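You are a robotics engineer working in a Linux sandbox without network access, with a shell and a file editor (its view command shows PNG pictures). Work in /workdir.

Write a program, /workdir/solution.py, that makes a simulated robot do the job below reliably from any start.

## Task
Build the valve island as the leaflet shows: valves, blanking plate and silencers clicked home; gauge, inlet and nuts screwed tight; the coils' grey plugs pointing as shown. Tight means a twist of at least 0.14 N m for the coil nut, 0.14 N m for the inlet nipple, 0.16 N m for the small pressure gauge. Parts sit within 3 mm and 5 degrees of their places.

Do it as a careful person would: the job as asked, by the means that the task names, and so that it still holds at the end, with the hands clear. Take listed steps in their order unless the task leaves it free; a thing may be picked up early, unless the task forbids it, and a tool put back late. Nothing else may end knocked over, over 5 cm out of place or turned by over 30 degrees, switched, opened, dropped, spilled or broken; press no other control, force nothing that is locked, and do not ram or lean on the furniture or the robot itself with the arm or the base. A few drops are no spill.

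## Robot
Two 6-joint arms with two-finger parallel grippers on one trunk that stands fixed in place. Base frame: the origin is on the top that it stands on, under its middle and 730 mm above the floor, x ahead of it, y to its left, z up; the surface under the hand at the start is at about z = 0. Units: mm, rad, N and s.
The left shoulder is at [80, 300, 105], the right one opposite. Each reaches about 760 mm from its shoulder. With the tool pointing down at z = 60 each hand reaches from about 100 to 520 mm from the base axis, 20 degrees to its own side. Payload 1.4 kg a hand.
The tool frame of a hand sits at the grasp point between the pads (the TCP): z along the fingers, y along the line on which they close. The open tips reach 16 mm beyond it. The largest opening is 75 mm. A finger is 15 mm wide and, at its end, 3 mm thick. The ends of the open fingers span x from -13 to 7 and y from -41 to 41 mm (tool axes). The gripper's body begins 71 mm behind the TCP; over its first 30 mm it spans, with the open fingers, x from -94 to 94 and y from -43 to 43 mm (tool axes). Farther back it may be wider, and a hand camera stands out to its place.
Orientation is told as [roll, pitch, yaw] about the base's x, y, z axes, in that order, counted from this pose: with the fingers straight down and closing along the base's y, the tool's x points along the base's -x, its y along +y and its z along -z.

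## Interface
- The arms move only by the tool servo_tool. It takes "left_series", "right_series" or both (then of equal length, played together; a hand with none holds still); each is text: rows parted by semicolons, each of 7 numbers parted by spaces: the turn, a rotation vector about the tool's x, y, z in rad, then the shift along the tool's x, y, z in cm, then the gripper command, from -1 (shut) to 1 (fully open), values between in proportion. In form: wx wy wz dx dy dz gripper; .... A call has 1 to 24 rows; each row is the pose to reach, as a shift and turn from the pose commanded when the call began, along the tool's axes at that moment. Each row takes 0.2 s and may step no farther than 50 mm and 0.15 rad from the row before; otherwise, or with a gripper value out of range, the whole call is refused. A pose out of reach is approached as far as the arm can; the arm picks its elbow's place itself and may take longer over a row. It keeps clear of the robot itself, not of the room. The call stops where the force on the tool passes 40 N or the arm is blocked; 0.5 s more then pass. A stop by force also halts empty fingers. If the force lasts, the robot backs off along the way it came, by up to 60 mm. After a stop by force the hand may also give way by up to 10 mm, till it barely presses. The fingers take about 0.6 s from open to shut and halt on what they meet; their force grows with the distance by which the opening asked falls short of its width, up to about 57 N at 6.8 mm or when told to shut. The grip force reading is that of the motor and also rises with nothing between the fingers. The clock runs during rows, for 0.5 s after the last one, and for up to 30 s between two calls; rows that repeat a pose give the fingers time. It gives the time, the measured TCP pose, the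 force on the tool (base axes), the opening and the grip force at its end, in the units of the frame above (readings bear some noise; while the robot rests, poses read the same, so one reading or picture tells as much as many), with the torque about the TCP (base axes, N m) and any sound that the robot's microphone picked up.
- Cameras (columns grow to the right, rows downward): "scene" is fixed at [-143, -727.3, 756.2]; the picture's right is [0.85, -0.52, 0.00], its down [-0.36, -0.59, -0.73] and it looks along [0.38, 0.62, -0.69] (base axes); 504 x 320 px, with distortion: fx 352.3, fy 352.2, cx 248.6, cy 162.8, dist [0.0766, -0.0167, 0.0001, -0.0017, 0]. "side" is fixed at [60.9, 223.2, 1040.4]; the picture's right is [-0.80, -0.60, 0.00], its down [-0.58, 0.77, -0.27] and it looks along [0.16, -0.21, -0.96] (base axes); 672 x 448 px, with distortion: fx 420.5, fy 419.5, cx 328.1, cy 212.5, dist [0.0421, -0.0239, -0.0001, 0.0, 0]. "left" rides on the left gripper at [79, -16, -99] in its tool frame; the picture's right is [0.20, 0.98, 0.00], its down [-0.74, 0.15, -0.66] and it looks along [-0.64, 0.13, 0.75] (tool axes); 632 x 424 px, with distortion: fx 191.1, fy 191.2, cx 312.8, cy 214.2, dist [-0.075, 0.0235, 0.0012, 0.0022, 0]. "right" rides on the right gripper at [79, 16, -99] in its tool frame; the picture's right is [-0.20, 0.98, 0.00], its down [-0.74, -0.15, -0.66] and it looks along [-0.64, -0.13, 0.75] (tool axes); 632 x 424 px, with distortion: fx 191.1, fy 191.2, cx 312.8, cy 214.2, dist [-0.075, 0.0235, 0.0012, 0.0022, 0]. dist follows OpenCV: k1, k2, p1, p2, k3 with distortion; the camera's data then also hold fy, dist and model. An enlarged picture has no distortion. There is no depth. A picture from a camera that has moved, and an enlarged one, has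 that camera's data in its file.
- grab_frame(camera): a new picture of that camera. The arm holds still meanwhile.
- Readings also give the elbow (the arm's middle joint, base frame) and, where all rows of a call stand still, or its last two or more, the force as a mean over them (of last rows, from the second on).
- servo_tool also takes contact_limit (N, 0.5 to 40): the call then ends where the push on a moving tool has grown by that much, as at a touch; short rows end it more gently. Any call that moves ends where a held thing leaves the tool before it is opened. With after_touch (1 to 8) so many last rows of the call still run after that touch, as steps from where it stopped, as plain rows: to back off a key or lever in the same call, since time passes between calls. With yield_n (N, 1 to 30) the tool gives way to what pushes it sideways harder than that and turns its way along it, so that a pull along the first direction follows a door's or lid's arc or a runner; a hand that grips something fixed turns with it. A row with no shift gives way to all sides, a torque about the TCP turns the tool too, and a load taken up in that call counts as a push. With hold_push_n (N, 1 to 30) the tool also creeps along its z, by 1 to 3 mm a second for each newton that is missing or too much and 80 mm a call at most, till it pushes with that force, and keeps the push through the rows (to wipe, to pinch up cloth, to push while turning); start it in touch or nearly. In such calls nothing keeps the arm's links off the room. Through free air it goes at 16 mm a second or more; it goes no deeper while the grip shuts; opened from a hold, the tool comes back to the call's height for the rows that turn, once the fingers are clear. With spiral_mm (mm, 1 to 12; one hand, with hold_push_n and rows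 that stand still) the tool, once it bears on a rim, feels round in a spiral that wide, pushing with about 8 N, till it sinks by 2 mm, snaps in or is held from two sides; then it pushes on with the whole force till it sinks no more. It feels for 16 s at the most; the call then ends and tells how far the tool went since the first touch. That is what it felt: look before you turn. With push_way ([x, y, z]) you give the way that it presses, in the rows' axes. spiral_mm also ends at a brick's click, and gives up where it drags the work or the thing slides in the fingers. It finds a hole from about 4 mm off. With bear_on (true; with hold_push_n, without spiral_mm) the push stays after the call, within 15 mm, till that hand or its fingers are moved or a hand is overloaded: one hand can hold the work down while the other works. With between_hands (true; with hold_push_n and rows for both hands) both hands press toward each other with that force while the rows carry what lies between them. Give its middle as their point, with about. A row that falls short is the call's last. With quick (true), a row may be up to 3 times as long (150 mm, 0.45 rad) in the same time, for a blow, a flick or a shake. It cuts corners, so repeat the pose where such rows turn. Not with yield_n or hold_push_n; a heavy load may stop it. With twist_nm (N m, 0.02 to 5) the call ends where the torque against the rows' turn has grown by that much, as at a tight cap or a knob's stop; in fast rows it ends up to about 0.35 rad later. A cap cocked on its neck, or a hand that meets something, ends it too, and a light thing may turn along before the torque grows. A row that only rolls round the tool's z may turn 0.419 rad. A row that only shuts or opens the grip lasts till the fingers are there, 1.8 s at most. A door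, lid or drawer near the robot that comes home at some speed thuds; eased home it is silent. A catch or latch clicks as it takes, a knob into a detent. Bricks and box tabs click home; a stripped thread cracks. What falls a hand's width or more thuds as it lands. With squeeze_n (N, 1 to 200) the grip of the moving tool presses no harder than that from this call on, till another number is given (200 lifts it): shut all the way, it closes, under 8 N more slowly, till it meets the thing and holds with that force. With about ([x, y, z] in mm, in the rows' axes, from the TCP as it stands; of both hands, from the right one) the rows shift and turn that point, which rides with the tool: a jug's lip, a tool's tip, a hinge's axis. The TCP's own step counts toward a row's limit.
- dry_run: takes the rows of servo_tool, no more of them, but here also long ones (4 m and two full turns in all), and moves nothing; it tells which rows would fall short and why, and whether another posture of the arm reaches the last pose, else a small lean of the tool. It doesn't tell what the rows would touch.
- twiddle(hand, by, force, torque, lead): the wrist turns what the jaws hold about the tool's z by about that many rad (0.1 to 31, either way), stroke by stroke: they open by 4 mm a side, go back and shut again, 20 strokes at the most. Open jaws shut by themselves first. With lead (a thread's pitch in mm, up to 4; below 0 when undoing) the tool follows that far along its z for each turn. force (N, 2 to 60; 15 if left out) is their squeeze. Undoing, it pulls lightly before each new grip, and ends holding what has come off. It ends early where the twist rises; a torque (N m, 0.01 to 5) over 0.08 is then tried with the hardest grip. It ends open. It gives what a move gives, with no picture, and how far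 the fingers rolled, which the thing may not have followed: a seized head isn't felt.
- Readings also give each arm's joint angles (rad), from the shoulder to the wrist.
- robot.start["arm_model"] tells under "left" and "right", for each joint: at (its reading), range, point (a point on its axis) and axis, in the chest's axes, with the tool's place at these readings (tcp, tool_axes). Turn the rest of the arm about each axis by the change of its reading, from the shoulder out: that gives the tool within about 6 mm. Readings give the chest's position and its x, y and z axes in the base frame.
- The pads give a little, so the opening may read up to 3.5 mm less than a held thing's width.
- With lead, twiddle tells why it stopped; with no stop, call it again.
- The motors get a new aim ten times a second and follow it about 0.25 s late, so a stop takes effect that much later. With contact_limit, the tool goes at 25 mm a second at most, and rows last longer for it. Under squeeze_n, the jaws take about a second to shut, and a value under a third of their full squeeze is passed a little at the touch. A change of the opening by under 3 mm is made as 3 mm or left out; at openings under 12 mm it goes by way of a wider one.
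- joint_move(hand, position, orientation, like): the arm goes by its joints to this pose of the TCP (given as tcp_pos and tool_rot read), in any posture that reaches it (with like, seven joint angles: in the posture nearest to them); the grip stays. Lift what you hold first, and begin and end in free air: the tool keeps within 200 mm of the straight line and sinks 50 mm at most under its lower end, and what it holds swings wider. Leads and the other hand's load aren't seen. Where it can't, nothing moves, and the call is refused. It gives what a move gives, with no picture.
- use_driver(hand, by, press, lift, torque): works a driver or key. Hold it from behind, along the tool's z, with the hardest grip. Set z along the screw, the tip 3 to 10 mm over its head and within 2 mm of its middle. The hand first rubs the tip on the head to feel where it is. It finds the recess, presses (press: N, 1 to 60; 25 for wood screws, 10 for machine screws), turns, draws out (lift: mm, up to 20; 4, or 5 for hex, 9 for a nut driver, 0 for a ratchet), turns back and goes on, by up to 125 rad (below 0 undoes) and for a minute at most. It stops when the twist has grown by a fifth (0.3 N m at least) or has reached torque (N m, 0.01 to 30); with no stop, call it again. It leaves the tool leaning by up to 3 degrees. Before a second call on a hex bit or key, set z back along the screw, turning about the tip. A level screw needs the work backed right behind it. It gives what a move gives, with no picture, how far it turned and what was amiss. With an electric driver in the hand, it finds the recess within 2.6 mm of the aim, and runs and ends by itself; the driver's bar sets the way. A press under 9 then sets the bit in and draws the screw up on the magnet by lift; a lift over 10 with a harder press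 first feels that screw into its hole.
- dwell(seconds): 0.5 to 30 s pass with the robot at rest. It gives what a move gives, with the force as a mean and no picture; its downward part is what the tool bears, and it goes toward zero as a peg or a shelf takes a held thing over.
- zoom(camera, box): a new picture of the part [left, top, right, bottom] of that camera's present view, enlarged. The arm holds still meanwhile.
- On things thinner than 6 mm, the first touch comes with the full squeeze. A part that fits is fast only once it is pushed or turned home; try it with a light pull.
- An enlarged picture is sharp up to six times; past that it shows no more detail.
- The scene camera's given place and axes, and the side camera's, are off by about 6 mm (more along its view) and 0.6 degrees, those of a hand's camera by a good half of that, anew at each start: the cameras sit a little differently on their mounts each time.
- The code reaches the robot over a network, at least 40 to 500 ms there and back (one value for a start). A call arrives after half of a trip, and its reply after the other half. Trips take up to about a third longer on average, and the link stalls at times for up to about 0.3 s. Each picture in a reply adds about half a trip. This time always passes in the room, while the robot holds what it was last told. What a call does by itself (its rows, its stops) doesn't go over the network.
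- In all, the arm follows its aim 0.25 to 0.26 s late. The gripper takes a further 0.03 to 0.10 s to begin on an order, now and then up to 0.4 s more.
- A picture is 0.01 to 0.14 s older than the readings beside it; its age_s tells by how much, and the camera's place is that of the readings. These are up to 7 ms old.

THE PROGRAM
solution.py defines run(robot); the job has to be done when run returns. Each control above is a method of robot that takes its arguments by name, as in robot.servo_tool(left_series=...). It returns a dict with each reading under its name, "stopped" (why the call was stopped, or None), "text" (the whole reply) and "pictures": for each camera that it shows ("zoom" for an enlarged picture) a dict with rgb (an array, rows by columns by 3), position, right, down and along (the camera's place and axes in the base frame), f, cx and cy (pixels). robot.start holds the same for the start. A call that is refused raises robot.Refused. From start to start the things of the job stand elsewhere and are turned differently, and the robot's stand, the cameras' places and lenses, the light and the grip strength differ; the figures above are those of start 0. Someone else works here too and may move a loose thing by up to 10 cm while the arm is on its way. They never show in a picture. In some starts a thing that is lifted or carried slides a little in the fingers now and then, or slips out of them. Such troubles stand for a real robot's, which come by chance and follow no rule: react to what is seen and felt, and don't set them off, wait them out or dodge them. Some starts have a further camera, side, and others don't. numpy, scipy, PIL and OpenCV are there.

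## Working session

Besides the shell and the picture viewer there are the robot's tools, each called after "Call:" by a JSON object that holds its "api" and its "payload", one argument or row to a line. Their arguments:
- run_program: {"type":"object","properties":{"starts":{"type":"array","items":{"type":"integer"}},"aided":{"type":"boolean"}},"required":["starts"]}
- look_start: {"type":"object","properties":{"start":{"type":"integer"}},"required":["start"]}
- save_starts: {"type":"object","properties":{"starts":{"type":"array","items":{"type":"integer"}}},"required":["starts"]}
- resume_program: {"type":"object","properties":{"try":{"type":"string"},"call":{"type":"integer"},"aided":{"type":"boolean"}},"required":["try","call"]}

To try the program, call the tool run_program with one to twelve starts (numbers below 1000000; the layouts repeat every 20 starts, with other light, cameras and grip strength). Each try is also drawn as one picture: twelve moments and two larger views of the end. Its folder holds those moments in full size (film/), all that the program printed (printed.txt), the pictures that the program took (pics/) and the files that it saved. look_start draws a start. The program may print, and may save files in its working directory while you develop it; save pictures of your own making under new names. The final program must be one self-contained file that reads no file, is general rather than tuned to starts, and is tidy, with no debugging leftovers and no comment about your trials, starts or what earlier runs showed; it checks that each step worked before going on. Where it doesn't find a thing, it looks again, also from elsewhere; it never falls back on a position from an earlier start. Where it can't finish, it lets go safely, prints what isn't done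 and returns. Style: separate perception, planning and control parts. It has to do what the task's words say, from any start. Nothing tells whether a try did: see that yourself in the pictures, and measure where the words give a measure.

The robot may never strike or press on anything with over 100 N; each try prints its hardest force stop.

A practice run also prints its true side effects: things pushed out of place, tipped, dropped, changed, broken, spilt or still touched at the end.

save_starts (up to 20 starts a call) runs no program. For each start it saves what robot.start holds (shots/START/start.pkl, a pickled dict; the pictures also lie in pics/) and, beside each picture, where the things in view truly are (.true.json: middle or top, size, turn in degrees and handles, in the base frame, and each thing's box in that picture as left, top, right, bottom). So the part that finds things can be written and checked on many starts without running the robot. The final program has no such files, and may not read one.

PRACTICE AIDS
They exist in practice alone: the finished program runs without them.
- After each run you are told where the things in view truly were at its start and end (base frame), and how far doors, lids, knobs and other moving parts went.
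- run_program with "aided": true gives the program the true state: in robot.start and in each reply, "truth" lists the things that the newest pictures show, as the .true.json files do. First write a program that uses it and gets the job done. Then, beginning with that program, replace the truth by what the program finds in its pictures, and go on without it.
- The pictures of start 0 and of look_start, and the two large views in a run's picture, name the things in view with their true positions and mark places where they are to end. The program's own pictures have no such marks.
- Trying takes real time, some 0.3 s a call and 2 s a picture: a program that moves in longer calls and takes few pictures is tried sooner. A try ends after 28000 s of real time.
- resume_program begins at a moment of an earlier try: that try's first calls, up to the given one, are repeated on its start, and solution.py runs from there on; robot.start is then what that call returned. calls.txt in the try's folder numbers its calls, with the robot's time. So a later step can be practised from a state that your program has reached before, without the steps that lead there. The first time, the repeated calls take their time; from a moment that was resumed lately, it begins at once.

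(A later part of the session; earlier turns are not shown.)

```bash
cd /workdir && cat src/65_handling.py src/67_fitting.py
```

```text
# ======================================================================================
# Control: sliding the manifold; picking parts up and setting them down
# ======================================================================================

SLIDING_FORCE, SLIDING_TORQUE, SLIDING_LIFT, SLIDING_LEVER = 5.0, 350.0, 8.0, 75.0


class Handler:
    def __init__(self, cell):
        self.cell, self.scene = cell, cell.scene

    def slide_manifold(self, slide):
        arm, manifold, relief = slide.arm, self.scene.manifold, self.cell.relief(slide.arm)
        self.cell.set_opening(arm, OPEN)
        self.cell.go(arm, hover_over(arm, manifold.place @ slide.grasp, relief, LIFT, 10), relief)
        fit = self.scene.fit_island(arm.shoot(manifold.centre, 80))
        if fit.share > 0.6 and MANIFOLD.apart(fit.place, manifold.place) < 10:
            tools = fit.place @ inverse(slide.path[0]) @ slide.path @ slide.grasp
            arm.glide(moved(tools[0], 0.8 * LIFT * Z))
            arm.glide(tools[0])
            arm.set_opening(0, squeeze_n=200)
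            if arm.gap > 0.9 * MANIFOLD_WIDTH:
                self.drag(arm, tools)
            self.scene.move_manifold(levelled(arm.tool @ inverse(slide.grasp)))
            self.release(arm, OPEN)
        self.cell.find_manifold_again(arm)

    @staticmethod
    def drag(arm, tools):
        """Goes through the poses in a few stages, each led against the table's friction."""
        def remaining(tool):
            """The shift to the pose, and the turn as a way at the lever of the manifold's friction."""
            return np.r_[tool[:3, 3] - arm.tool[:3, 3], SLIDING_LEVER * yaw_of(tool @ inverse(arm.tool))]

        effort = 1.0
        for stage in np.array_split(tools[1:], 3) + [tools[-1:]]:
            way = remaining(stage[-1])
            way /= max(norm(way), 3)
            lead = arm.lead_for(arm.joints_for(stage[-1]), effort * SLIDING_FORCE * way[:3] + SLIDING_LIFT * Z,
                                effort * SLIDING_TORQUE * way[3] * Z)
            if arm.trace(stage, 8.0, lead)["stopped"]:
                return
            effort = np.clip(effort + remaining(stage[-1]) @ way / 20, 0.3, 2.5)

    def hover(self, move, place, least=LIFT):
        """Goes to over the grasp of the part at that pose, with the part or to take it."""
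        arm, relief = move.arm, self.cell.relief(move.arm)
        if move.part.state != "held":
            self.cell.set_opening(arm, opening_for(move.width, move.play))
        self.cell.go(arm, hover_over(arm, place @ move.grasp, relief, least, 9, move.load), relief, move.load)
        arm.anchor()

    def look_closely(self, arm, part):
        """The part's pose as this hand sees it; a look-alike turn has to show from several sides."""
        span = 1.3 * part.shape.radius + 12
        picture = arm.shoot(part.centre, span)
        fit = self.scene.refit(part, [picture], 1.0 if part.confirmed else 0.02)
        if not certain(fit):
            raise Lost(part)
        if part.shape.apart(part.place, fit.place) < 20:
            return fit.place
        self.scene.lay(part, fit.place)
        pictures = [picture, *self.cell.views_of(arm, part.centre, 170, span)]
        self.scene.lay(part, self.scene.refit(part, pictures, 0.0).place)
        part.confirmed = True
        raise Setback(f"the {part.kind.name} lies otherwise than thought")

    def approach(self, move):
        """Opens the hand over the part; returns the pose at which to take it."""
        arm, part, planned = move.arm, move.part, move.part.place
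        self.hover(move, planned)
        seen = self.look_closely(arm, part)
        self.scene.lay(part, seen)
        apart, tool = part.shape.apart(planned, part.place), part.shape.nearest(part.place, planned) @ move.grasp
        if apart > 14 or apart > 6 and np.isinf(
                strain(arm, tool[None], np.array([move.width]), self.cell.relief(arm, [part]), play=move.play)[0]):
            raise Setback(f"the grasp doesn't suit the {part.kind.name} as it lies")
        return part.shape.nearest(levelled_part(part.kind, seen), planned)

    def close_on(self, move, place):
        """Goes down along the pads and shuts the fingers on the part at that pose."""
        arm, tool = move.arm, place @ move.grasp
        arm.glide(moved(tool, min(LIFT, arm.tool[2, 3] - tool[2, 3] - 3) * way_out(tool)))
        stopped = arm.glide(tool)["stopped"]
        if stopped:
            arm.rise(LIFT)
            raise Setback(f"the {arm.hand} arm was stopped: {stopped}")
        arm.set_opening(0, squeeze_n=200)
        if not -4 < arm.gap - move.width < 3.5:
            self.release(arm, opening_for(max(move.width, arm.gap), move.play))
            raise Lost(move.part)
        move.part.state, move.part.confirmed = "held", False

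    def pick(self, move):
        arm, move.origin = move.arm, self.approach(move)
        self.close_on(move, move.origin)
        lifted = moved(move.origin @ move.grasp, LIFT * Z)
        arm.glide(lifted)
        if not move.holds:
            raise Lost(move.part)
        if arm.tool[2, 3] < lifted[2, 3] - LIFT / 2:
            self.scene.lay(move.part, move.origin)
            self.release(arm, opening_for(move.width, move.play))
            raise Setback(f"the {move.part.kind.name} doesn't come up")

    def see_held(self, move, picture):
        """Measures how the part sits in the hand."""
        arm, part = move.arm, move.part
        part.place = arm.tool @ inverse(move.grasp)
        if not move.holds:
            raise Lost(part)
        fit = fit_held(part, arm.tool, picture, self.scene.around(part.centre, 100))
        if fit.share > 0.45:
            part.place, move.grasp = fit.place, inverse(fit.place) @ arm.tool

    def set_down(self, move):
        arm, part = move.arm, move.part
        self.hover(move, move.goal, 15)
        centre = carry(arm.tool @ inverse(move.grasp), part.shape.centre)
        self.see_held(move, arm.shoot(centre, 1.3 * part.shape.radius + 5))
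        tool = move.goal @ move.grasp
        arm.glide(moved(tool, 12 * Z))
        for depth in (4, 8, 12):
            arm.glide(moved(tool, -depth * Z), 5.0)
            if arm.tool[2, 3] > tool[2, 3] - depth + 1.5:
                break
        arm.glide(moved(tool, (arm.tool[2, 3] - tool[2, 3]) * Z), 5.0)
        self.scene.lay(part, move.rest)
        self.release(arm, opening_for(move.width, 2), opening_for(move.width, 2), opening_for(move.width, 5.5))

    @staticmethod
    def release(arm, *openings):
        """Opens, in steps where a part may have to settle between the fingers, and rises."""
        arm.relax()
        for opening in openings:
            arm.set_opening(opening)
        arm.rise(LIFT)

    def let_go(self, arm):
        """Lowers whatever the hand holds until it bears on something, and opens."""
        while arm.gap > 4 and arm.tool[2, 3] > TIP + 10:
            goal = moved(arm.tool, -10 * Z)
            arm.glide(goal, 5.0)
            if arm.tool[2, 3] > goal[2, 3] + 4:
                break
        self.release(arm, opening_for(arm.gap, 5))

    def recover(self, move, setback):
        """Puts a held part down again, and looks for what is not where it was."""
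        arm, part = move.arm, move.part
        lost = setback.thing if isinstance(setback, Lost) else None
        if part.state == "held":
            part.place = arm.tool @ inverse(move.grasp)
            arm.relax()
            arm.rise(max(LIFT, move.seat.travel + 10 if move.seat else 0))
        if lost is self.scene.manifold:
            self.cell.find_manifold_again(arm, move.load)
        if part.state == "held" and move.holds:
            move.goal = move.rest = way_back(self.scene, move, self.cell.relief(arm))
            self.set_down(move)
        elif part.state == "held" or lost is part:
            self.cell.set_opening(arm, OPEN)
            self.scene.parts.remove(part)
            self.cell.search([part.centre])
# ======================================================================================
# Control: fitting a held part to its seat
# ======================================================================================

RUN_UP = 18.0                                            # the stroke begins this far over the mouth
RUN_IN = np.array([10, 10, 10, 12, 12, 12]) * 1e-3       # and this much farther back in each joint
MOUTH = 1.3                                              # a part this far below its first touch is in
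NUT_DRAG = 0.02                                          # a coil is set this far ahead of its nut's drag


class Fitter:
    """Takes one held part home."""

    def __init__(self, handler, move):
        self.handler, self.cell, self.scene = handler, handler.cell, handler.scene
        self.move, self.arm, self.part, self.seat = move, move.arm, move.part, move.seat
        self.way = turn(Z, NUT_DRAG * (self.part.kind is COIL_KIND)) @ inverse(self.frame) @ move.goal
        self.aside = np.zeros(2)          # by which the strokes aim off, to land right
        move.play = SEAT_PLAY

    @property
    def frame(self):
        return self.scene.manifold.place @ self.seat.centred

    @property
    def standing(self):
        """The part's pose in its seat's frame, with look-alike turns taken out."""
        return inverse(self.frame) @ self.arm.tool @ inverse(self.move.grasp) @ inverse(self.way)

    def tool_for(self, height, aside=(0, 0)):
        return self.frame @ shift(*aside, height) @ self.way @ self.move.grasp

    def sight(self):
        """Measures part and manifold in one picture; returns the part's shift from its seat."""
        picture = self.arm.shoot(carry(self.frame, [0, 0, 8 + self.standing[2, 3] / 2]), 50)
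        self.handler.see_held(self.move, picture)
        self.sight_manifold(picture)
        return self.standing[:3, 3]

    def sight_manifold(self, picture):
        fit = self.scene.fit_island(picture)
        if fit.share < 0.5:
            raise Lost(self.scene.manifold)
        self.scene.move_manifold(fit.place)

    def stroke(self, aside):
        """Comes down onto the seat with every joint under way, so that the stroke repeats."""
        arm, travel = self.arm, self.seat.travel
        heights = np.r_[np.linspace(travel + RUN_UP, travel + 1.5, 12), travel - np.arange(1, 9)]
        path = arm.joints_for(np.array([self.tool_for(height, aside) for height in heights]))
        reached = joint_margin(path) > 0
        if not reached[9:].all():
            raise Setback("the seat is out of reach")
        path[:9][~reached[:9]] = path[reached.argmax()]
        path += np.sign(path[0] - path[11]) * RUN_IN * np.clip(1 - np.arange(len(path)) / 11, 0, 1)[:, None]
        if self.standing[2, 3] < travel + 5:
            arm.rise(0.6 * RUN_UP)
        arm.glide(arm.tool_at(path[0]))
        arm.trace(arm.tool_at(path[1:]), 4.0)

    def feel_round(self):
        arm = self.arm
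        arm.relax()
        arm.play([arm.aim] * 2, hold_push_n=6, spiral_mm=3, push_way=[float(part) for part in -arm.tool[2, :3]])
        arm.take_up()

    def enter(self):
        """Strokes, each corrected by where the last one landed, till the part is in the mouth."""
        def inside():
            depth = self.seat.travel - MOUTH - height
            return depth > 0 and norm(off) < 2 + depth

        self.sight()
        for strokes in range(8):
            before = self.scene.manifold.place.copy()
            self.stroke(self.aside)
            if not self.move.holds:
                return
            *off, height = self.sight()
            if inside():
                return
            self.aside -= np.array(off) * min(0.9, (3 if strokes else 6) / norm(off))
            if norm(off) < 3 and strokes:
                self.feel_round()
                *off, height = self.sight()
                if inside():
                    return
            self.scene.move_manifold(before)
        raise Setback(f"the {self.part.kind.name} doesn't enter")

    def push(self, force):
        arm = self.arm
        goal = arm.joints_for(self.tool_for(self.standing[2, 3] - 1))
        lead = arm.lead_for(goal, -force * self.frame[:3, 2], point=carry(self.frame, [0, 0, 20]))
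        arm.swing(goal + lead, pace=6.0, hold=2)

    def click_in(self):
        self.arm.heard = ""
        for force in (8, 15, 21, 26, 29, 31):
            self.push(force)
            if "click" in self.arm.heard or "snap" in self.arm.heard:
                return True
            self.sight()
        return False

    def slide_on(self):
        for _ in range(6):
            self.arm.glide(self.tool_for(max(self.standing[2, 3] - 16, -3), self.aside), 5.0)
            if self.sight()[2] < 3.2:
                return True
        return False

    def make_fast(self):
        """Takes the part from the mouth of its seat home, and lets go."""
        part, width = self.part, self.move.width
        try:
            if self.move.holds and self.seat.way == "screw":
                width = max(width, self.seat.wrench[1])
                part.fast |= Screwer(self).screw_in()
            elif self.move.holds:
                part.fast |= self.click_in() if self.seat.way == "click" else self.slide_on()
        except Setback as setback:
            print(f"{part.kind.name}: {setback}")
        part.place, part.state, part.seat = self.frame @ self.way, "fitted", self.seat
        self.handler.release(self.arm, opening_for(width, SEAT_PLAY))

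    def pictures(self):
        yield self.arm.shoot(self.part.centre, 50)
        yield from self.cell.views_of(self.arm, self.part.centre, 150, 50)

    def inspect(self):
        """How the part stands in its seat, as the first picture that shows it there tells."""
        for picture in self.pictures():
            try:
                self.sight_manifold(picture)
            except Lost:
                self.cell.find_manifold_again(self.arm)
                continue
            fit = self.scene.fit_seated(self.part, picture)
            if fit.share > 0.55 and fit.share + fit.colour / 2 > 0.5:
                return inverse(self.frame) @ self.part.shape.nearest(fit.place, self.frame)
        raise Lost(self.part)

    def is_home(self, place):
        if self.seat.way == "slide":
            return place[2, 3] < 2.5 and abs(yaw_of(place)) < 0.055
        return self.part.fast and place[2, 3] < (5 if self.seat.way == "click" else 2.5)

    def fit(self):
        """Goes to the seat and fits the part; one that slips over the seat may have dropped into it."""
        try:
            self.handler.hover(self.move, self.move.goal, self.seat.travel + 12)
            self.enter()
        except Setback as setback:
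            if self.move.holds or norm(self.standing[:2, 3]) > 25:
                raise
            print(f"{self.part.kind.name}: {setback}")
        self.make_fast()
        self.make_sure()

    def make_sure(self):
        """Takes hold of the part again while it isn't seen to be home; tells if that was needed."""
        for retakes in range(3):
            if self.is_home(self.inspect()):
                return retakes > 0
            self.handler.hover(self.move, self.frame @ self.way)
            place = self.inspect()
            if self.is_home(place):
                return retakes > 0
            self.handler.close_on(self.move, self.frame @ place @ self.way)
            if not self.part.fast and place[2, 3] > self.seat.travel - MOUTH:
                self.enter()
            self.make_fast()
        if self.seat.way == "click" and not self.part.fast:
            raise Lost(self.part)
        if not (self.part.fast and self.inspect()[2, 3] < 4):
            raise Stuck(f"the {self.part.kind.name} doesn't go home")
        return True
```

```bash
cd /workdir && cat src/68_screwing.py src/70_job.py; cat src/00_head.py
```

```text
# ======================================================================================
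# Control: screwing a part in with the fingers
# ======================================================================================

ROLL, PITCH, SCREW_PLAY = 2.6, 1.0, 4.0
SNUG, PAD_FRICTION = 0.22, 0.4                           # N m at which a thread is down
TIGHTER = 2.4                                            # covers the joints' friction in the reading


class Screwer:
    """Turns the part that a fitter holds in the mouth of its seat."""

    def __init__(self, fitter):
        self.fitter, self.arm, self.move, self.seat = fitter, fitter.arm, fitter.move, fitter.seat
        self.heading = yaw_of(fitter.way @ self.move.grasp @ TOOL_DOWN)
        self.back, self.on = self.roll_range()

    def tool_for(self, height, roll):
        """The upright tool on the seat's axis, rolled on from how it brought the part."""
        return self.fitter.frame @ on_table(0, 0, self.heading - roll, height) @ TOOL_DOWN

    def roll_range(self):
        """How far back and on the open hand can roll."""
        (height, width), rolls = self.seat.wrench, np.arange(-ROLL, ROLL + 0.01, 0.1)
        joints, middle = self.arm.joints_for(self.tool_for(height, rolls)), len(rolls) // 2
        fine = joint_margin(joints) > 0.04
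        ends, rest = room_for(self.arm, joints[fine], opening_for(width, SCREW_PLAY),
                              self.fitter.cell.relief(self.arm, [self.move.part]))
        fine[fine] = (ends > 1) & (rest > 2.4)
        fine &= np.abs(joints[:, 5] - joints[middle, 5] - rolls) < 2
        return -0.1 * fine[:middle][::-1].cumprod().sum(), 0.1 * fine[middle + 1:].cumprod().sum()

    def grip(self, width, torque):
        """Shuts the fingers so that they slip at about this torque."""
        self.arm.set_opening(0, squeeze_n=float(1000 * torque / (PAD_FRICTION * width)))
        if not self.move.holds:
            raise Lost(self.move.part)

    def regrip(self, height, width, torque, stroke):
        """Opens, rolls back and grips; returns the tool's pose, and the stroke that there is room for."""
        arm, share = self.arm, np.linspace(0, 1, 30)[1:]
        arm.relax()
        arm.set_opening(opening_for(width, SCREW_PLAY))
        now = yaw_of(inverse(self.tool_for(height, 0)) @ arm.tool)
        start = min(max(self.back, self.on - stroke), now)
        arm.trace(self.tool_for(height + 5 * np.sin(np.pi * share) ** 0.5, now + (start - now) * share), 20.0)
        self.grip(width, torque)
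        with suppress(Lost):
            self.fitter.sight_manifold(arm.shoot(self.fitter.frame[:3, 3], 60))
        return self.tool_for(height, start), min(self.on - start, stroke)

    def twist(self, tool, angle, press=0.0):
        """Turns about the seat's axis; returns the tool's new pose."""
        arm, frame = self.arm, self.fitter.frame
        tools = frame @ turn(Z, -np.linspace(0, angle, 30)[1:]) @ inverse(frame) @ tool
        leads = [arm.lead_for(joints, -press * Z) for joints in arm.joints_for(tools)]
        arm.trace(tools, 20.0, np.array(leads), hold=2)
        return tools[-1]

    def run_down(self):
        """Long strokes with a grip that slips once the part is down."""
        height, width, turned = self.fitter.standing[2, 3], self.move.width, 0.0
        lowest = max((self.fitter.way @ self.move.grasp)[2, 3], self.seat.wrench[0])
        tool, stroke = self.fitter.tool_for(height), self.on
        self.grip(width, SNUG)
        for _ in range(60):
            if stroke > 0.15:
                self.twist(tool, stroke, 2.0 * (turned < 2 * np.pi))
                turned += stroke
            left = height - PITCH * turned / (2 * np.pi)
            if self.arm.moment[2] > 0.6 * SNUG or left < -2:
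                break
            tool, stroke = self.regrip(lowest + max(left, 0), width, SNUG, ROLL)

    def tighten(self):
        """Short turns with an ever firmer grip, till the twist is well over what counts as tight."""
        wanted, most = TIGHTER * self.seat.torque, 0.0
        for firmness in np.minimum(0.9 + 0.3 * np.arange(8), 2):
            tool, stroke = self.regrip(*self.seat.wrench, firmness * wanted, 1.2)
            for _ in range(round(stroke / 0.1)):
                tool = self.twist(tool, 0.1)
                most = max(most, self.arm.moment[2])
                if most > wanted:
                    return True
        return most > 0.7 * wanted

    def screw_in(self):
        """Tells whether the part got tight."""
        self.run_down()
        return self.tighten()
# ======================================================================================
# The job
# ======================================================================================

class Job:
    def __init__(self, cell):
        self.cell, self.scene, self.handler = cell, cell.scene, Handler(cell)

    def perform(self, move):
        """Carries one move out; after a setback, brings what is known up to date. Tells if it went well."""
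        try:
            self.handler.pick(move)
            if move.seat:
                Fitter(self.handler, move).fit()
            else:
                self.handler.set_down(move)
            return True
        except Setback as setback:
            self.recover(move, setback)
            return False
        finally:
            self.scene.move_manifold(levelled(self.scene.manifold.place))

    def recover(self, move, setback):
        move.arm.mishaps.append(move.arm.joints)
        for _ in range(4):
            print(f"{move.part.kind.name}: {setback}")
            try:
                self.handler.recover(move, setback)
                break
            except Setback as further:
                setback = further
        if move.part in self.scene.having("held"):
            raise Stuck(f"the {move.part.kind.name} can't be put back")
        if move.seat:
            self.cell.check_island(move.arm)

    def berth_manifold(self):
        """Slides the manifold to where both arms work well on it, and clears its way for that."""
        unmovable, slides = set(), 0
        for tries in range(12):
            slide = slides < 3 and plan_slide(self.scene, self.cell.reliefs, unmovable)
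            if not slide:
                return
            if slide.blockers:
                move = plan_removal(self.scene, slide.blockers[0], self.cell.reliefs, tries / 4, slide.swept)
                if move:
                    self.perform(move)
                else:
                    unmovable.add(slide.blockers[0])
            else:
                slides += 1
                with suppress(Setback):
                    self.handler.slide_manifold(slide)

    def look_for(self, kind):
        for _ in range(3):
            if not self.scene.loose(kind):
                self.cell.search()
        if not self.scene.loose(kind):
            raise Stuck(f"no {kind.name} is in sight")

    def fill(self, seat):
        """Moves a part until it is home in the seat, or an earlier seat is found empty."""
        scene, setbacks = self.scene, 0
        for arm in self.cell.arms:
            arm.mishaps = []
        for _ in range(24):
            self.look_for(seat.kind)
            terms = scene, seat, self.cell.reliefs, 0.1 + setbacks
            move = setbacks < 6 and plan_clearing(*terms) or plan_toward(*terms)
            if not move:
                setbacks += 2
                self.cell.search([part.centre for part in scene.loose(seat.kind)])
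                self.berth_manifold()
                move = plan_toward(*terms) or plan_room(*terms) or plan_rescue(*terms)
            if not (move and self.perform(move)):
                setbacks += 1
                self.check_over(seat)
            if scene.empty_seats()[:1] != [seat]:
                return
            if setbacks > 16:
                break
        raise Stuck(f"the {seat.kind.name} can't be fitted")

    def check_over(self, seat):
        """Looks at a seat's part and takes it home again if need be; tells if it was left alone."""
        for tries in range(4):
            part = self.scene.occupant(seat)
            if not part:
                return True
            move = plan_hold(self.scene, part, self.cell.reliefs, tries)
            if not move:
                break
            try:
                fitter = Fitter(self.handler, move)
                self.handler.hover(move, move.goal)
                return not fitter.make_sure() and not tries
            except Setback as setback:
                self.recover(move, setback)
        raise Stuck(f"the {seat.kind.name} can't be checked")

    def straighten_coils(self):
        """Turns back each coil that its nut has dragged round, and tightens that nut again."""
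        for coil, nut in zip(seats_of(COIL_KIND), seats_of(NUT_KIND)):
            for _ in range(2):
                if self.check_over(coil) or not self.scene.occupant(nut):
                    break
                self.scene.occupant(nut).fast = False
                self.check_over(nut)

    def build(self):
        self.cell.explore()
        for _ in range(2):
            if self.scene.missing():
                self.cell.search()
        self.berth_manifold()
        for _ in range(2 * len(SEATS)):
            self.fill(self.scene.empty_seats()[0])
            if not self.scene.empty_seats():
                self.straighten_coils()
                self.cell.check_island(max(self.cell.arms, key=lambda arm: norm(arm.aim - arm.parking)))
            if not self.scene.empty_seats():
                return
        raise Stuck("parts don't stay in their seats")

    def stand_clear(self):
        for arm in self.cell.arms:
            if arm.opening == 0:
                with suppress(Setback):
                    self.handler.let_go(arm)
        for _, arm in product(range(3), self.cell.arms):
            with suppress(Setback):
                self.cell.park(arm)


def run(robot):
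    job = Job(Cell(robot))
    try:
        job.build()
        print("The valve island is built.")
    except Exception as trouble:
        left = ", ".join(seat.kind.name for seat in job.scene.empty_seats())
        print(f"Not done: {trouble}. Still to be fitted: {left or 'nothing else'}.")
    finally:
        job.stand_clear()
"""Builds the valve island with two soft arms and their hand cameras.

Geometry    poses, solid models of the things, the arms' kinematics
Perception  fits the models to pictures, calibrates the arms, finds the parts
Planning    chooses grasps, regrasps and free paths
Control     moves the arms; picks, sets down, clicks in and screws in
Job         the leaflet's steps, each checked before the next

Lengths are in mm, angles in rad, forces in N.  A pose is a 4 x 4 matrix.
"""
from collections import Counter
from contextlib import suppress
from dataclasses import dataclass, field
from functools import cache, cached_property, lru_cache
from itertools import product

import cv2
import numpy as np
from scipy.spatial import ConvexHull, cKDTree
from scipy.spatial.transform import Rotation
```

Call:
{"api": "run_program", "payload": {
  "starts": [114,115,116,117,118,119]
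}}

```text
start 114: the program ran to its end; ended at 2171 s after 1061 calls; force stops 1, the hardest at 40 N; side effects: none; picture: runs/052_start114/film.png
truly, at the start (base frame, mm): valve manifold middle [359.0, 11.0, 20.0], turned 113.0 degrees; solenoid coil middle [359.0, 263.0, 23.0], turned 46.0 degrees; solenoid coil middle [388.0, 436.0, 23.0], turned -60.0 degrees; solenoid coil middle [477.0, 327.0, 23.0], turned -158.0 degrees; blue valve middle [294.0, 232.0, 22.0], turned 54.0 degrees; coil nut middle [278.0, -203.0, 15.0], turned 11.0 degrees; red valve middle [252.0, 369.0, 22.0], turned -138.0 degrees; coil nut middle [339.0, -266.0, 15.0], turned 151.0 degrees; green valve middle [320.0, 315.0, 43.0], turned -90.0 degrees; coil nut middle [385.0, -174.0, 11.0], turned 39.0 degrees; blanking plate middle [319.0, -350.0, 17.0], turned 105.0 degrees; silencer middle [465.0, -201.0, 17.0], turned 161.0 degrees; silencer middle [466.0, -324.0, 17.0], turned 168.0 degrees; inlet nipple middle [390.0, -425.0, 19.0], turned 158.0 degrees; small pressure gauge middle [487.0, -384.0, 27.0], turned 115.0 degrees; valve board middle [365.0, 315.0, 10.0], turned -90.0 degrees
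truly, at the end (base frame, mm): valve manifold middle [237.0, 18.0, 20.0], turned 147.0 degrees; solenoid coil middle [182.0, 26.0, 76.0], turned 147.0 degrees; solenoid coil middle [252.0, -19.0, 76.0], turned 147.0 degrees; solenoid coil middle [288.0, -42.0, 76.0], turned 147.0 degrees; blue valve middle [300.0, -23.0, 66.0], turned 147.0 degrees; coil nut middle [292.0, -35.0, 96.0], turned 69.0 degrees; red valve middle [265.0, 0.0, 66.0], turned 148.0 degrees; coil nut middle [257.0, -12.0, 96.0], turned -19.0 degrees; green valve middle [194.0, 45.0, 66.0], turned 147.0 degrees; coil nut middle [186.0, 33.0, 96.0], turned 121.0 degrees; blanking plate middle [229.0, 22.0, 40.0], turned -33.0 degrees; silencer middle [174.0, 83.0, 45.0], turned 45.0 degrees; silencer middle [151.0, 47.0, 45.0], turned 40.0 degrees; inlet nipple middle [132.0, 84.0, 45.0], turned -62.0 degrees; small pressure gauge middle [339.0, -48.0, 42.0], turned 172.0 degrees; valve board middle [365.0, 315.0, 10.0], turned -90.0 degrees

start 115: the program ran to its end; ended at 2593 s after 1285 calls; force stops 0; side effects: none; picture: runs/052_start115/film.png
truly, at the start (base frame, mm): valve manifold middle [289.0, 45.0, 20.0], turned -9.0 degrees; solenoid coil middle [416.0, 412.0, 23.0], turned 146.0 degrees; solenoid coil middle [395.0, 267.0, 23.0], turned 134.0 degrees; solenoid coil middle [330.0, 286.0, 23.0], turned -171.0 degrees; blue valve middle [263.0, 246.0, 22.0], turned -114.0 degrees; coil nut middle [235.0, -139.0, 15.0], turned -100.0 degrees; red valve middle [275.0, 457.0, 22.0], turned 153.0 degrees; coil nut middle [268.0, -186.0, 15.0], turned -150.0 degrees; green valve middle [252.0, 335.0, 22.0], turned 89.0 degrees; coil nut middle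 [452.0, -146.0, 11.0], turned 151.0 degrees; blanking plate middle [270.0, -335.0, 17.0], turned -90.0 degrees; silencer middle [303.0, -283.0, 17.0], turned 53.0 degrees; silencer middle [253.0, -277.0, 17.0], turned 11.0 degrees; inlet nipple middle [422.0, -266.0, 19.0], turned 160.0 degrees; small pressure gauge middle [288.0, -413.0, 20.0], turned -4.0 degrees; fittings board middle [315.0, -255.0, 13.0], turned -90.0 degrees
truly, at the end (base frame, mm): valve manifold middle [260.0, -47.0, 20.0], turned 10.0 degrees; solenoid coil middle [224.0, -31.0, 76.0], turned 11.0 degrees; solenoid coil middle [306.0, -17.0, 76.0], turned 10.0 degrees; solenoid coil middle [182.0, -38.0, 76.0], turned 9.0 degrees; blue valve middle [185.0, -60.0, 66.0], turned 10.0 degrees; coil nut middle [225.0, -39.0, 96.0], turned 3.0 degrees; red valve middle [227.0, -53.0, 66.0], turned 9.0 degrees; coil nut middle [183.0, -46.0, 96.0], turned -6.0 degrees; green valve middle [310.0, -38.0, 66.0], turned 10.0 degrees; coil nut middle [307.0, -24.0, 96.0], turned -80.0 degrees; blanking plate middle [268.0, -45.0, 40.0], turned 10.0 degrees; silencer middle [343.0, -11.0, 45.0], turned 59.0 degrees; silencer middle [350.0, -53.0, 45.0], turned -54.0 degrees; inlet nipple middle [382.0, -26.0, 45.0], turned 40.0 degrees; small pressure gauge middle [139.0, -68.0, 42.0], turned -144.0 degrees; valve board middle [317.0, 361.0, 10.0], turned -89.0 degrees

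start 116: the program ran to its end; ended at 2105 s after 1110 calls; force stops 0; side effects: none; picture: runs/052_start116/film.png
truly, at the start (base frame, mm): valve manifold middle [307.0, 20.0, 20.0], turned -174.0 degrees; solenoid coil middle [343.0, 190.0, 23.0], turned -126.0 degrees; solenoid coil middle [426.0, 227.0, 23.0], turned -169.0 degrees; solenoid coil middle [408.0, 431.0, 23.0], turned -103.0 degrees; blue valve middle [245.0, 165.0, 13.0], turned -90.0 degrees; coil nut middle [247.0, -286.0, 15.0], turned -109.0 degrees; red valve middle [216.0, 354.0, 22.0], turned 87.0 degrees; coil nut middle [224.0, -212.0, 15.0], turned 48.0 degrees; green valve middle [228.0, 263.0, 22.0], turned -143.0 degrees; coil nut middle [395.0, -319.0, 15.0], turned -109.0 degrees; blanking plate middle [331.0, -268.0, 17.0], turned 173.0 degrees; silencer middle [359.0, -195.0, 16.0], turned 25.0 degrees; silencer middle [279.0, -430.0, 17.0], turned -43.0 degrees; inlet nipple middle [292.0, -364.0, 19.0], turned 158.0 degrees; small pressure gauge middle [432.0, -422.0, 27.0], turned -140.0 degrees; fittings board middle [310.0, -314.0, 13.0], turned -93.0 degrees
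truly, at the end (base frame, mm): valve manifold middle [231.0, 22.0, 20.0], turned 151.0 degrees; solenoid coil middle [175.0, 28.0, 76.0], turned 150.0 degrees; solenoid coil middle [286.0, -33.0, 76.0], turned 151.0 degrees; solenoid coil middle [249.0, -13.0, 76.0], turned 151.0 degrees; blue valve middle [297.0, -14.0, 66.0], turned 151.0 degrees; coil nut middle [179.0, 35.0, 96.0], turned 20.0 degrees; red valve middle [260.0, 6.0, 66.0], turned 151.0 degrees; coil nut middle [290.0, -26.0, 96.0], turned 169.0 degrees; green valve middle [186.0, 47.0, 66.0], turned 151.0 degrees; coil nut middle [253.0, -6.0, 96.0], turned -12.0 degrees; blanking plate middle [223.0, 27.0, 40.0], turned -29.0 degrees; silencer middle [164.0, 83.0, 45.0], turned 51.0 degrees; silencer middle [144.0, 46.0, 45.0], turned -56.0 degrees; inlet nipple middle [122.0, 82.0, 45.0], turned -119.0 degrees; small pressure gauge middle [338.0, -37.0, 42.0], turned 121.0 degrees; fittings board middle [310.0, -314.0, 13.0], turned -93.0 degrees

start 117: the program ran to its end; ended at 2385 s after 1076 calls; force stops 0; side effects: none; picture: runs/052_start117/film.png
truly, at the start (base frame, mm): valve manifold middle [286.0, -60.0, 20.0], turned -42.0 degrees; solenoid coil middle [462.0, 129.0, 16.0], turned 33.0 degrees; solenoid coil middle [438.0, 305.0, 23.0], turned 147.0 degrees; solenoid coil middle [446.0, 238.0, 23.0], turned -121.0 degrees; blue valve middle [307.0, 176.0, 22.0], turned -95.0 degrees; coil nut middle [274.0, -335.0, 15.0], turned 174.0 degrees; red valve middle [308.0, 292.0, 22.0], turned -110.0 degrees; coil nut middle [311.0, -244.0, 15.0], turned -14.0 degrees; green valve middle [307.0, 240.0, 22.0], turned 86.0 degrees; coil nut middle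 [404.0, -488.0, 11.0], turned 10.0 degrees; blanking plate middle [338.0, -431.0, 17.0], turned -71.0 degrees; silencer middle [458.0, -513.0, 8.0], turned -62.0 degrees; silencer middle [444.0, -356.0, 17.0], turned 161.0 degrees; inlet nipple middle [369.0, -255.0, 19.0], turned 78.0 degrees; small pressure gauge middle [362.0, -328.0, 27.0], turned 94.0 degrees; valve board middle [350.0, 269.0, 10.0], turned -90.0 degrees
truly, at the end (base frame, mm): valve manifold middle [250.0, -52.0, 20.0], turned 12.0 degrees; solenoid coil middle [212.0, -37.0, 76.0], turned 15.0 degrees; solenoid coil middle [172.0, -46.0, 76.0], turned 12.0 degrees; solenoid coil middle [295.0, -20.0, 76.0], turned 12.0 degrees; blue valve middle [176.0, -68.0, 66.0], turned 12.0 degrees; coil nut middle [214.0, -45.0, 96.0], turned -53.0 degrees; red valve middle [217.0, -59.0, 66.0], turned 12.0 degrees; coil nut middle [173.0, -54.0, 96.0], turned -24.0 degrees; green valve middle [299.0, -41.0, 66.0], turned 12.0 degrees; coil nut middle [297.0, -27.0, 96.0], turned 66.0 degrees; blanking plate middle [258.0, -50.0, 40.0], turned 12.0 degrees; silencer middle [331.0, -13.0, 45.0], turned -30.0 degrees; silencer middle [340.0, -54.0, 45.0], turned -66.0 degrees; inlet nipple middle [371.0, -26.0, 45.0], turned 101.0 degrees; small pressure gauge middle [130.0, -77.0, 42.0], turned -171.0 degrees; black plug middle [256.0, 429.0, 7.0], turned 90.0 degrees

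start 118: the program ran to its end; ended at 2449 s after 1125 calls; force stops 0; side effects: none; picture: runs/052_start118/film.png
truly, at the start (base frame, mm): valve manifold middle [291.0, -67.0, 20.0], turned 177.0 degrees; solenoid coil middle [470.0, 360.0, 16.0], turned 34.0 degrees; solenoid coil middle [405.0, 363.0, 15.0], turned 106.0 degrees; solenoid coil middle [386.0, 160.0, 23.0], turned 100.0 degrees; blue valve middle [293.0, 167.0, 22.0], turned 132.0 degrees; coil nut middle [268.0, -306.0, 15.0], turned -59.0 degrees; red valve middle [281.0, 314.0, 22.0], turned 10.0 degrees; coil nut middle [269.0, -370.0, 15.0], turned 13.0 degrees; green valve middle [332.0, 69.0, 17.0], turned -90.0 degrees; coil nut middle [363.0, -301.0, 15.0], turned 43.0 degrees; blanking plate middle [307.0, -527.0, 16.0], turned 32.0 degrees; silencer middle [382.0, -456.0, 17.0], turned 94.0 degrees; silencer middle [540.0, -317.0, 8.0], turned -48.0 degrees; inlet nipple middle [325.0, -447.0, 19.0], turned 173.0 degrees; small pressure gauge middle [529.0, -396.0, 20.0], turned -87.0 degrees; valve board middle [365.0, 215.0, 10.0], turned -90.0 degrees
truly, at the end (base frame, mm): valve manifold middle [206.0, 17.0, 20.0], turned 130.0 degrees; solenoid coil middle [210.0, -22.0, 76.0], turned 131.0 degrees; solenoid coil middle [156.0, 42.0, 76.0], turned 130.0 degrees; solenoid coil middle [237.0, -54.0, 76.0], turned 129.0 degrees; blue valve middle [254.0, -40.0, 66.0], turned 130.0 degrees; coil nut middle [244.0, -50.0, 96.0], turned 15.0 degrees; red valve middle [227.0, -8.0, 66.0], turned 130.0 degrees; coil nut middle [217.0, -18.0, 96.0], turned 142.0 degrees; green valve middle [173.0, 56.0, 66.0], turned 130.0 degrees; coil nut middle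 [163.0, 47.0, 96.0], turned 104.0 degrees; blanking plate middle [200.0, 24.0, 40.0], turned 131.0 degrees; silencer middle [133.0, 70.0, 45.0], turned -5.0 degrees; silencer middle [165.0, 97.0, 45.0], turned 114.0 degrees; inlet nipple middle [126.0, 111.0, 45.0], turned 100.0 degrees; small pressure gauge middle [285.0, -77.0, 42.0], turned -138.0 degrees; black plug middle [255.0, 379.0, 7.0], turned 90.0 degrees

start 119: the program ran to its end; ended at 2490 s after 1064 calls; force stops 0; side effects: none; picture: runs/052_start119/film.png
truly, at the start (base frame, mm): valve manifold middle [285.0, -107.0, 20.0], turned -125.0 degrees; solenoid coil middle [495.0, 139.0, 23.0], turned -77.0 degrees; solenoid coil middle [526.0, 305.0, 12.0], turned -55.0 degrees; solenoid coil middle [347.0, 273.0, 23.0], turned -171.0 degrees; blue valve middle [309.0, 94.0, 22.0], turned -104.0 degrees; coil nut middle [284.0, -387.0, 15.0], turned -170.0 degrees; red valve middle [277.0, 293.0, 22.0], turned -18.0 degrees; coil nut middle [268.0, -328.0, 15.0], turned 45.0 degrees; green valve middle [320.0, 215.0, 43.0], turned -90.0 degrees; coil nut middle [443.0, -538.0, 11.0], turned -40.0 degrees; blanking plate middle [474.0, -384.0, 17.0], turned -25.0 degrees; silencer middle [295.0, -500.0, 17.0], turned 88.0 degrees; silencer middle [349.0, -353.0, 17.0], turned -118.0 degrees; inlet nipple middle [390.0, -338.0, 19.0], turned -145.0 degrees; small pressure gauge middle [488.0, -474.0, 27.0], turned 167.0 degrees; valve board middle [365.0, 215.0, 10.0], turned -90.0 degrees
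truly, at the end (base frame, mm): valve manifold middle [250.0, 12.0, 20.0], turned 154.0 degrees; solenoid coil middle [270.0, -22.0, 76.0], turned 154.0 degrees; solenoid coil middle [195.0, 14.0, 76.0], turned 155.0 degrees; solenoid coil middle [308.0, -41.0, 76.0], turned 153.0 degrees; blue valve middle [318.0, -21.0, 66.0], turned 154.0 degrees; coil nut middle [274.0, -15.0, 96.0], turned 11.0 degrees; red valve middle [280.0, -3.0, 66.0], turned 154.0 degrees; coil nut middle [312.0, -34.0, 96.0], turned 162.0 degrees; green valve middle [204.0, 34.0, 66.0], turned 154.0 degrees; coil nut middle [198.0, 22.0, 96.0], turned 11.0 degrees; blanking plate middle [242.0, 16.0, 40.0], turned 154.0 degrees; silencer middle [162.0, 32.0, 45.0], turned -18.0 degrees; silencer middle [181.0, 69.0, 45.0], turned -79.0 degrees; inlet nipple middle [139.0, 66.0, 45.0], turned 4.0 degrees; small pressure gauge middle [360.0, -42.0, 42.0], turned 79.0 degrees; black plug middle [256.0, 379.0, 7.0], turned 90.0 degrees
```

```bash
cd /workdir && cat dev/sum.py && python dev/sum.py 052 | cut -c1-260 | head -120
```

```text
"""short digest of the logs of a run: only what is unusual"""
import sys,glob,re
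for d in sorted(glob.glob('/workdir/runs/%s_start*'%sys.argv[1])):
    T=re.sub(r'<\d+ head[^>]*> ?','',open(d+'/log.txt').read())
    T=re.sub(r'<<(\d+) stopped in row \d+ \(\w+ hand\): the held thing left[^>]*>>',r'LEFT',T)
    T=re.sub(r'<<(\d+) the \w+ tool went[^>]*>>|<<\d+ >>','',T)
    T=re.sub(r'the \w+ arm was stopped: stopped in row \d+ \(\w+ hand\): the held thing left.*','slip',T)
    L=T.split('\n'); print('==',d.split('/')[-1], sum(' stage ' in l for l in L),'stagings',sum(l.startswith('slid') for l in L),'slides'); head=''; out=[]; yaws=[]; last=None
    def say(s):
        global last
        if head!=last: out.append('\n '+head[:22].strip()+':'); last=head
        out.append(s)
    for l in L:
        if re.match(r'\[\d+ t',l): head=re.sub(r' t\d+\]',']',l); continue
        n=len(re.findall(r'\(-?\d',l))
        if l.startswith('    '):
            l=re.sub(r'(\d\.\d:-?\d+ ?|LEFT ){3,}',lambda m:'%dx%s '%(len(m[0].split()),m[0].split()[-1]),l).strip()
            if re.search(r'FEEL|ISLAND 0\.[0-4]|stop|thud|crack|HELD 0\.[0-3]|gap.*gap|seated.*seated|DRIFT|REFUSED|<<',l) or n>7 or '-a' in sys.argv: say('{'+l[:int(sys.argv[2]) if sys.argv[2:] and sys.argv[2].isdigit() else 300]+'}')
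        elif re.match(r'check coil seated [^a-y]*yaw[-\d.]+$',l): yaws.append(l.split('yaw')[1])
        elif l.startswith(('slid','   found','  GO FAILED slip')) or not l.strip(): pass
        elif l.startswith(('END','The valve')): out.append('\n '*l.startswith('The')+l+(' yaws '+' '.join(yaws))*l.startswith('END'))
        elif l.startswith('  searched'): say('S'+('!'+l.split('missing')[1])*('missing []' not in l))
        else: say(re.sub(r'^[a-z ]+: (the [a-z ]+ (is|lies) )?','',l.strip())[:200]+';')
    print(' '.join(out).lstrip('\n'))
== 052_start114 6 stagings 1 slides
 [488] blue valve r SEA: {refit 0.82 0.98 d2.5 gap57.8 (-3.2 3.3 21.5) (0.2 -0.2 6.1) p8 (0.1 -0.1 5.8) p15 (-0.2 -0.0 4.2) <<508 heard: snap | stopped in row 5 (right hand): the force on the tool passed its limit at 40 N (the readings are from after>> p21 sea
 The valve island is built. END 1061 t 1672 cpu 165 mb 537 yaws 0.7 -0.3 1.0
== 052_start115 10 stagings 1 slides
 : FALSE coil nut [ 268.81 -186.4    14.8 ]; 
 [590] red valve r SEAT: slip; not where it was; {ISLAND 0.56 seated 0.21 0.34 z-0.5 yaw-6.6 ISLAND 0.59 seated 0.28 0.14 z8.9 yaw-3.7 seated 0.22 -0.04 z6.4 yaw4.7 seated 0.26 -0.06 z-0.0 yaw-2.1} S check red valve; 
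 [800] coil l SEAT c3 w: slip; S check coil; 
 [905] coil nut r SEAT: {DRIFT4.9 refit 0.82 1.00 d6.1 gap19.6 (-3.5 -2.6 18.6) (0.6 -0.1 4.2) 22x2.6:-4 | 25 27 24 21 15 11 26 26 21 19 12 14 19 26 38 seated 0.82 0.83 z0.4 yaw1.7} 
 [1147] coil nut r stag: {DRIFT4.1 refit 0.88 0.83 d3.0 gap19.6} 
 The valve island is built. END 1285 t 1979 cpu 220 mb 542 yaws 0.0 -1.8 0.3
== 052_start116 10 stagings 1 slides
 [232] inlet nipple r s: not where it was; S check inlet nipple; 
 [274] inlet nipple l s: {DRIFT5.1 refit 0.74 0.76 d5.6 gap10.4} 
 [398] silencer r stage: slip; S check silencer; 
 The valve island is built. END 1110 t 1736 cpu 191 mb 453 yaws -1.3 -0.5 -0.6
== 052_start117 7 stagings 2 slides
 [405] silencer r SEAT: {refit 0.88 0.91 d2.1 gap13.5 (0.2 -2.6 21.5) (0.2 -0.4 13.2) (-0.1 -0.5 13.5)   FEEL (-0.8 0.3 3.8) p8 (-0.6 0.4 3.3) p15 (-0.4 0.4 3.0) <434 heard: snap> p21 seated 0.84 -0.38 z2.0 yaw0.0} 
 [438] silencer r SEAT: the grasp doesn't suit the silencer as it lies; check silencer; 
 The valve island is built. END 1076 t 1807 cpu 182 mb 457 yaws -0.8 1.5 -0.1
== 052_start118 8 stagings 1 slides
 The valve island is built. END 1125 t 1885 cpu 174 mb 456 yaws -2.0 -0.0 -0.9
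== 052_start119 6 stagings 1 slides
 The valve island is built. END 1064 t 2005 cpu 167 mb 452 yaws -1.3 0.7 1.2
```

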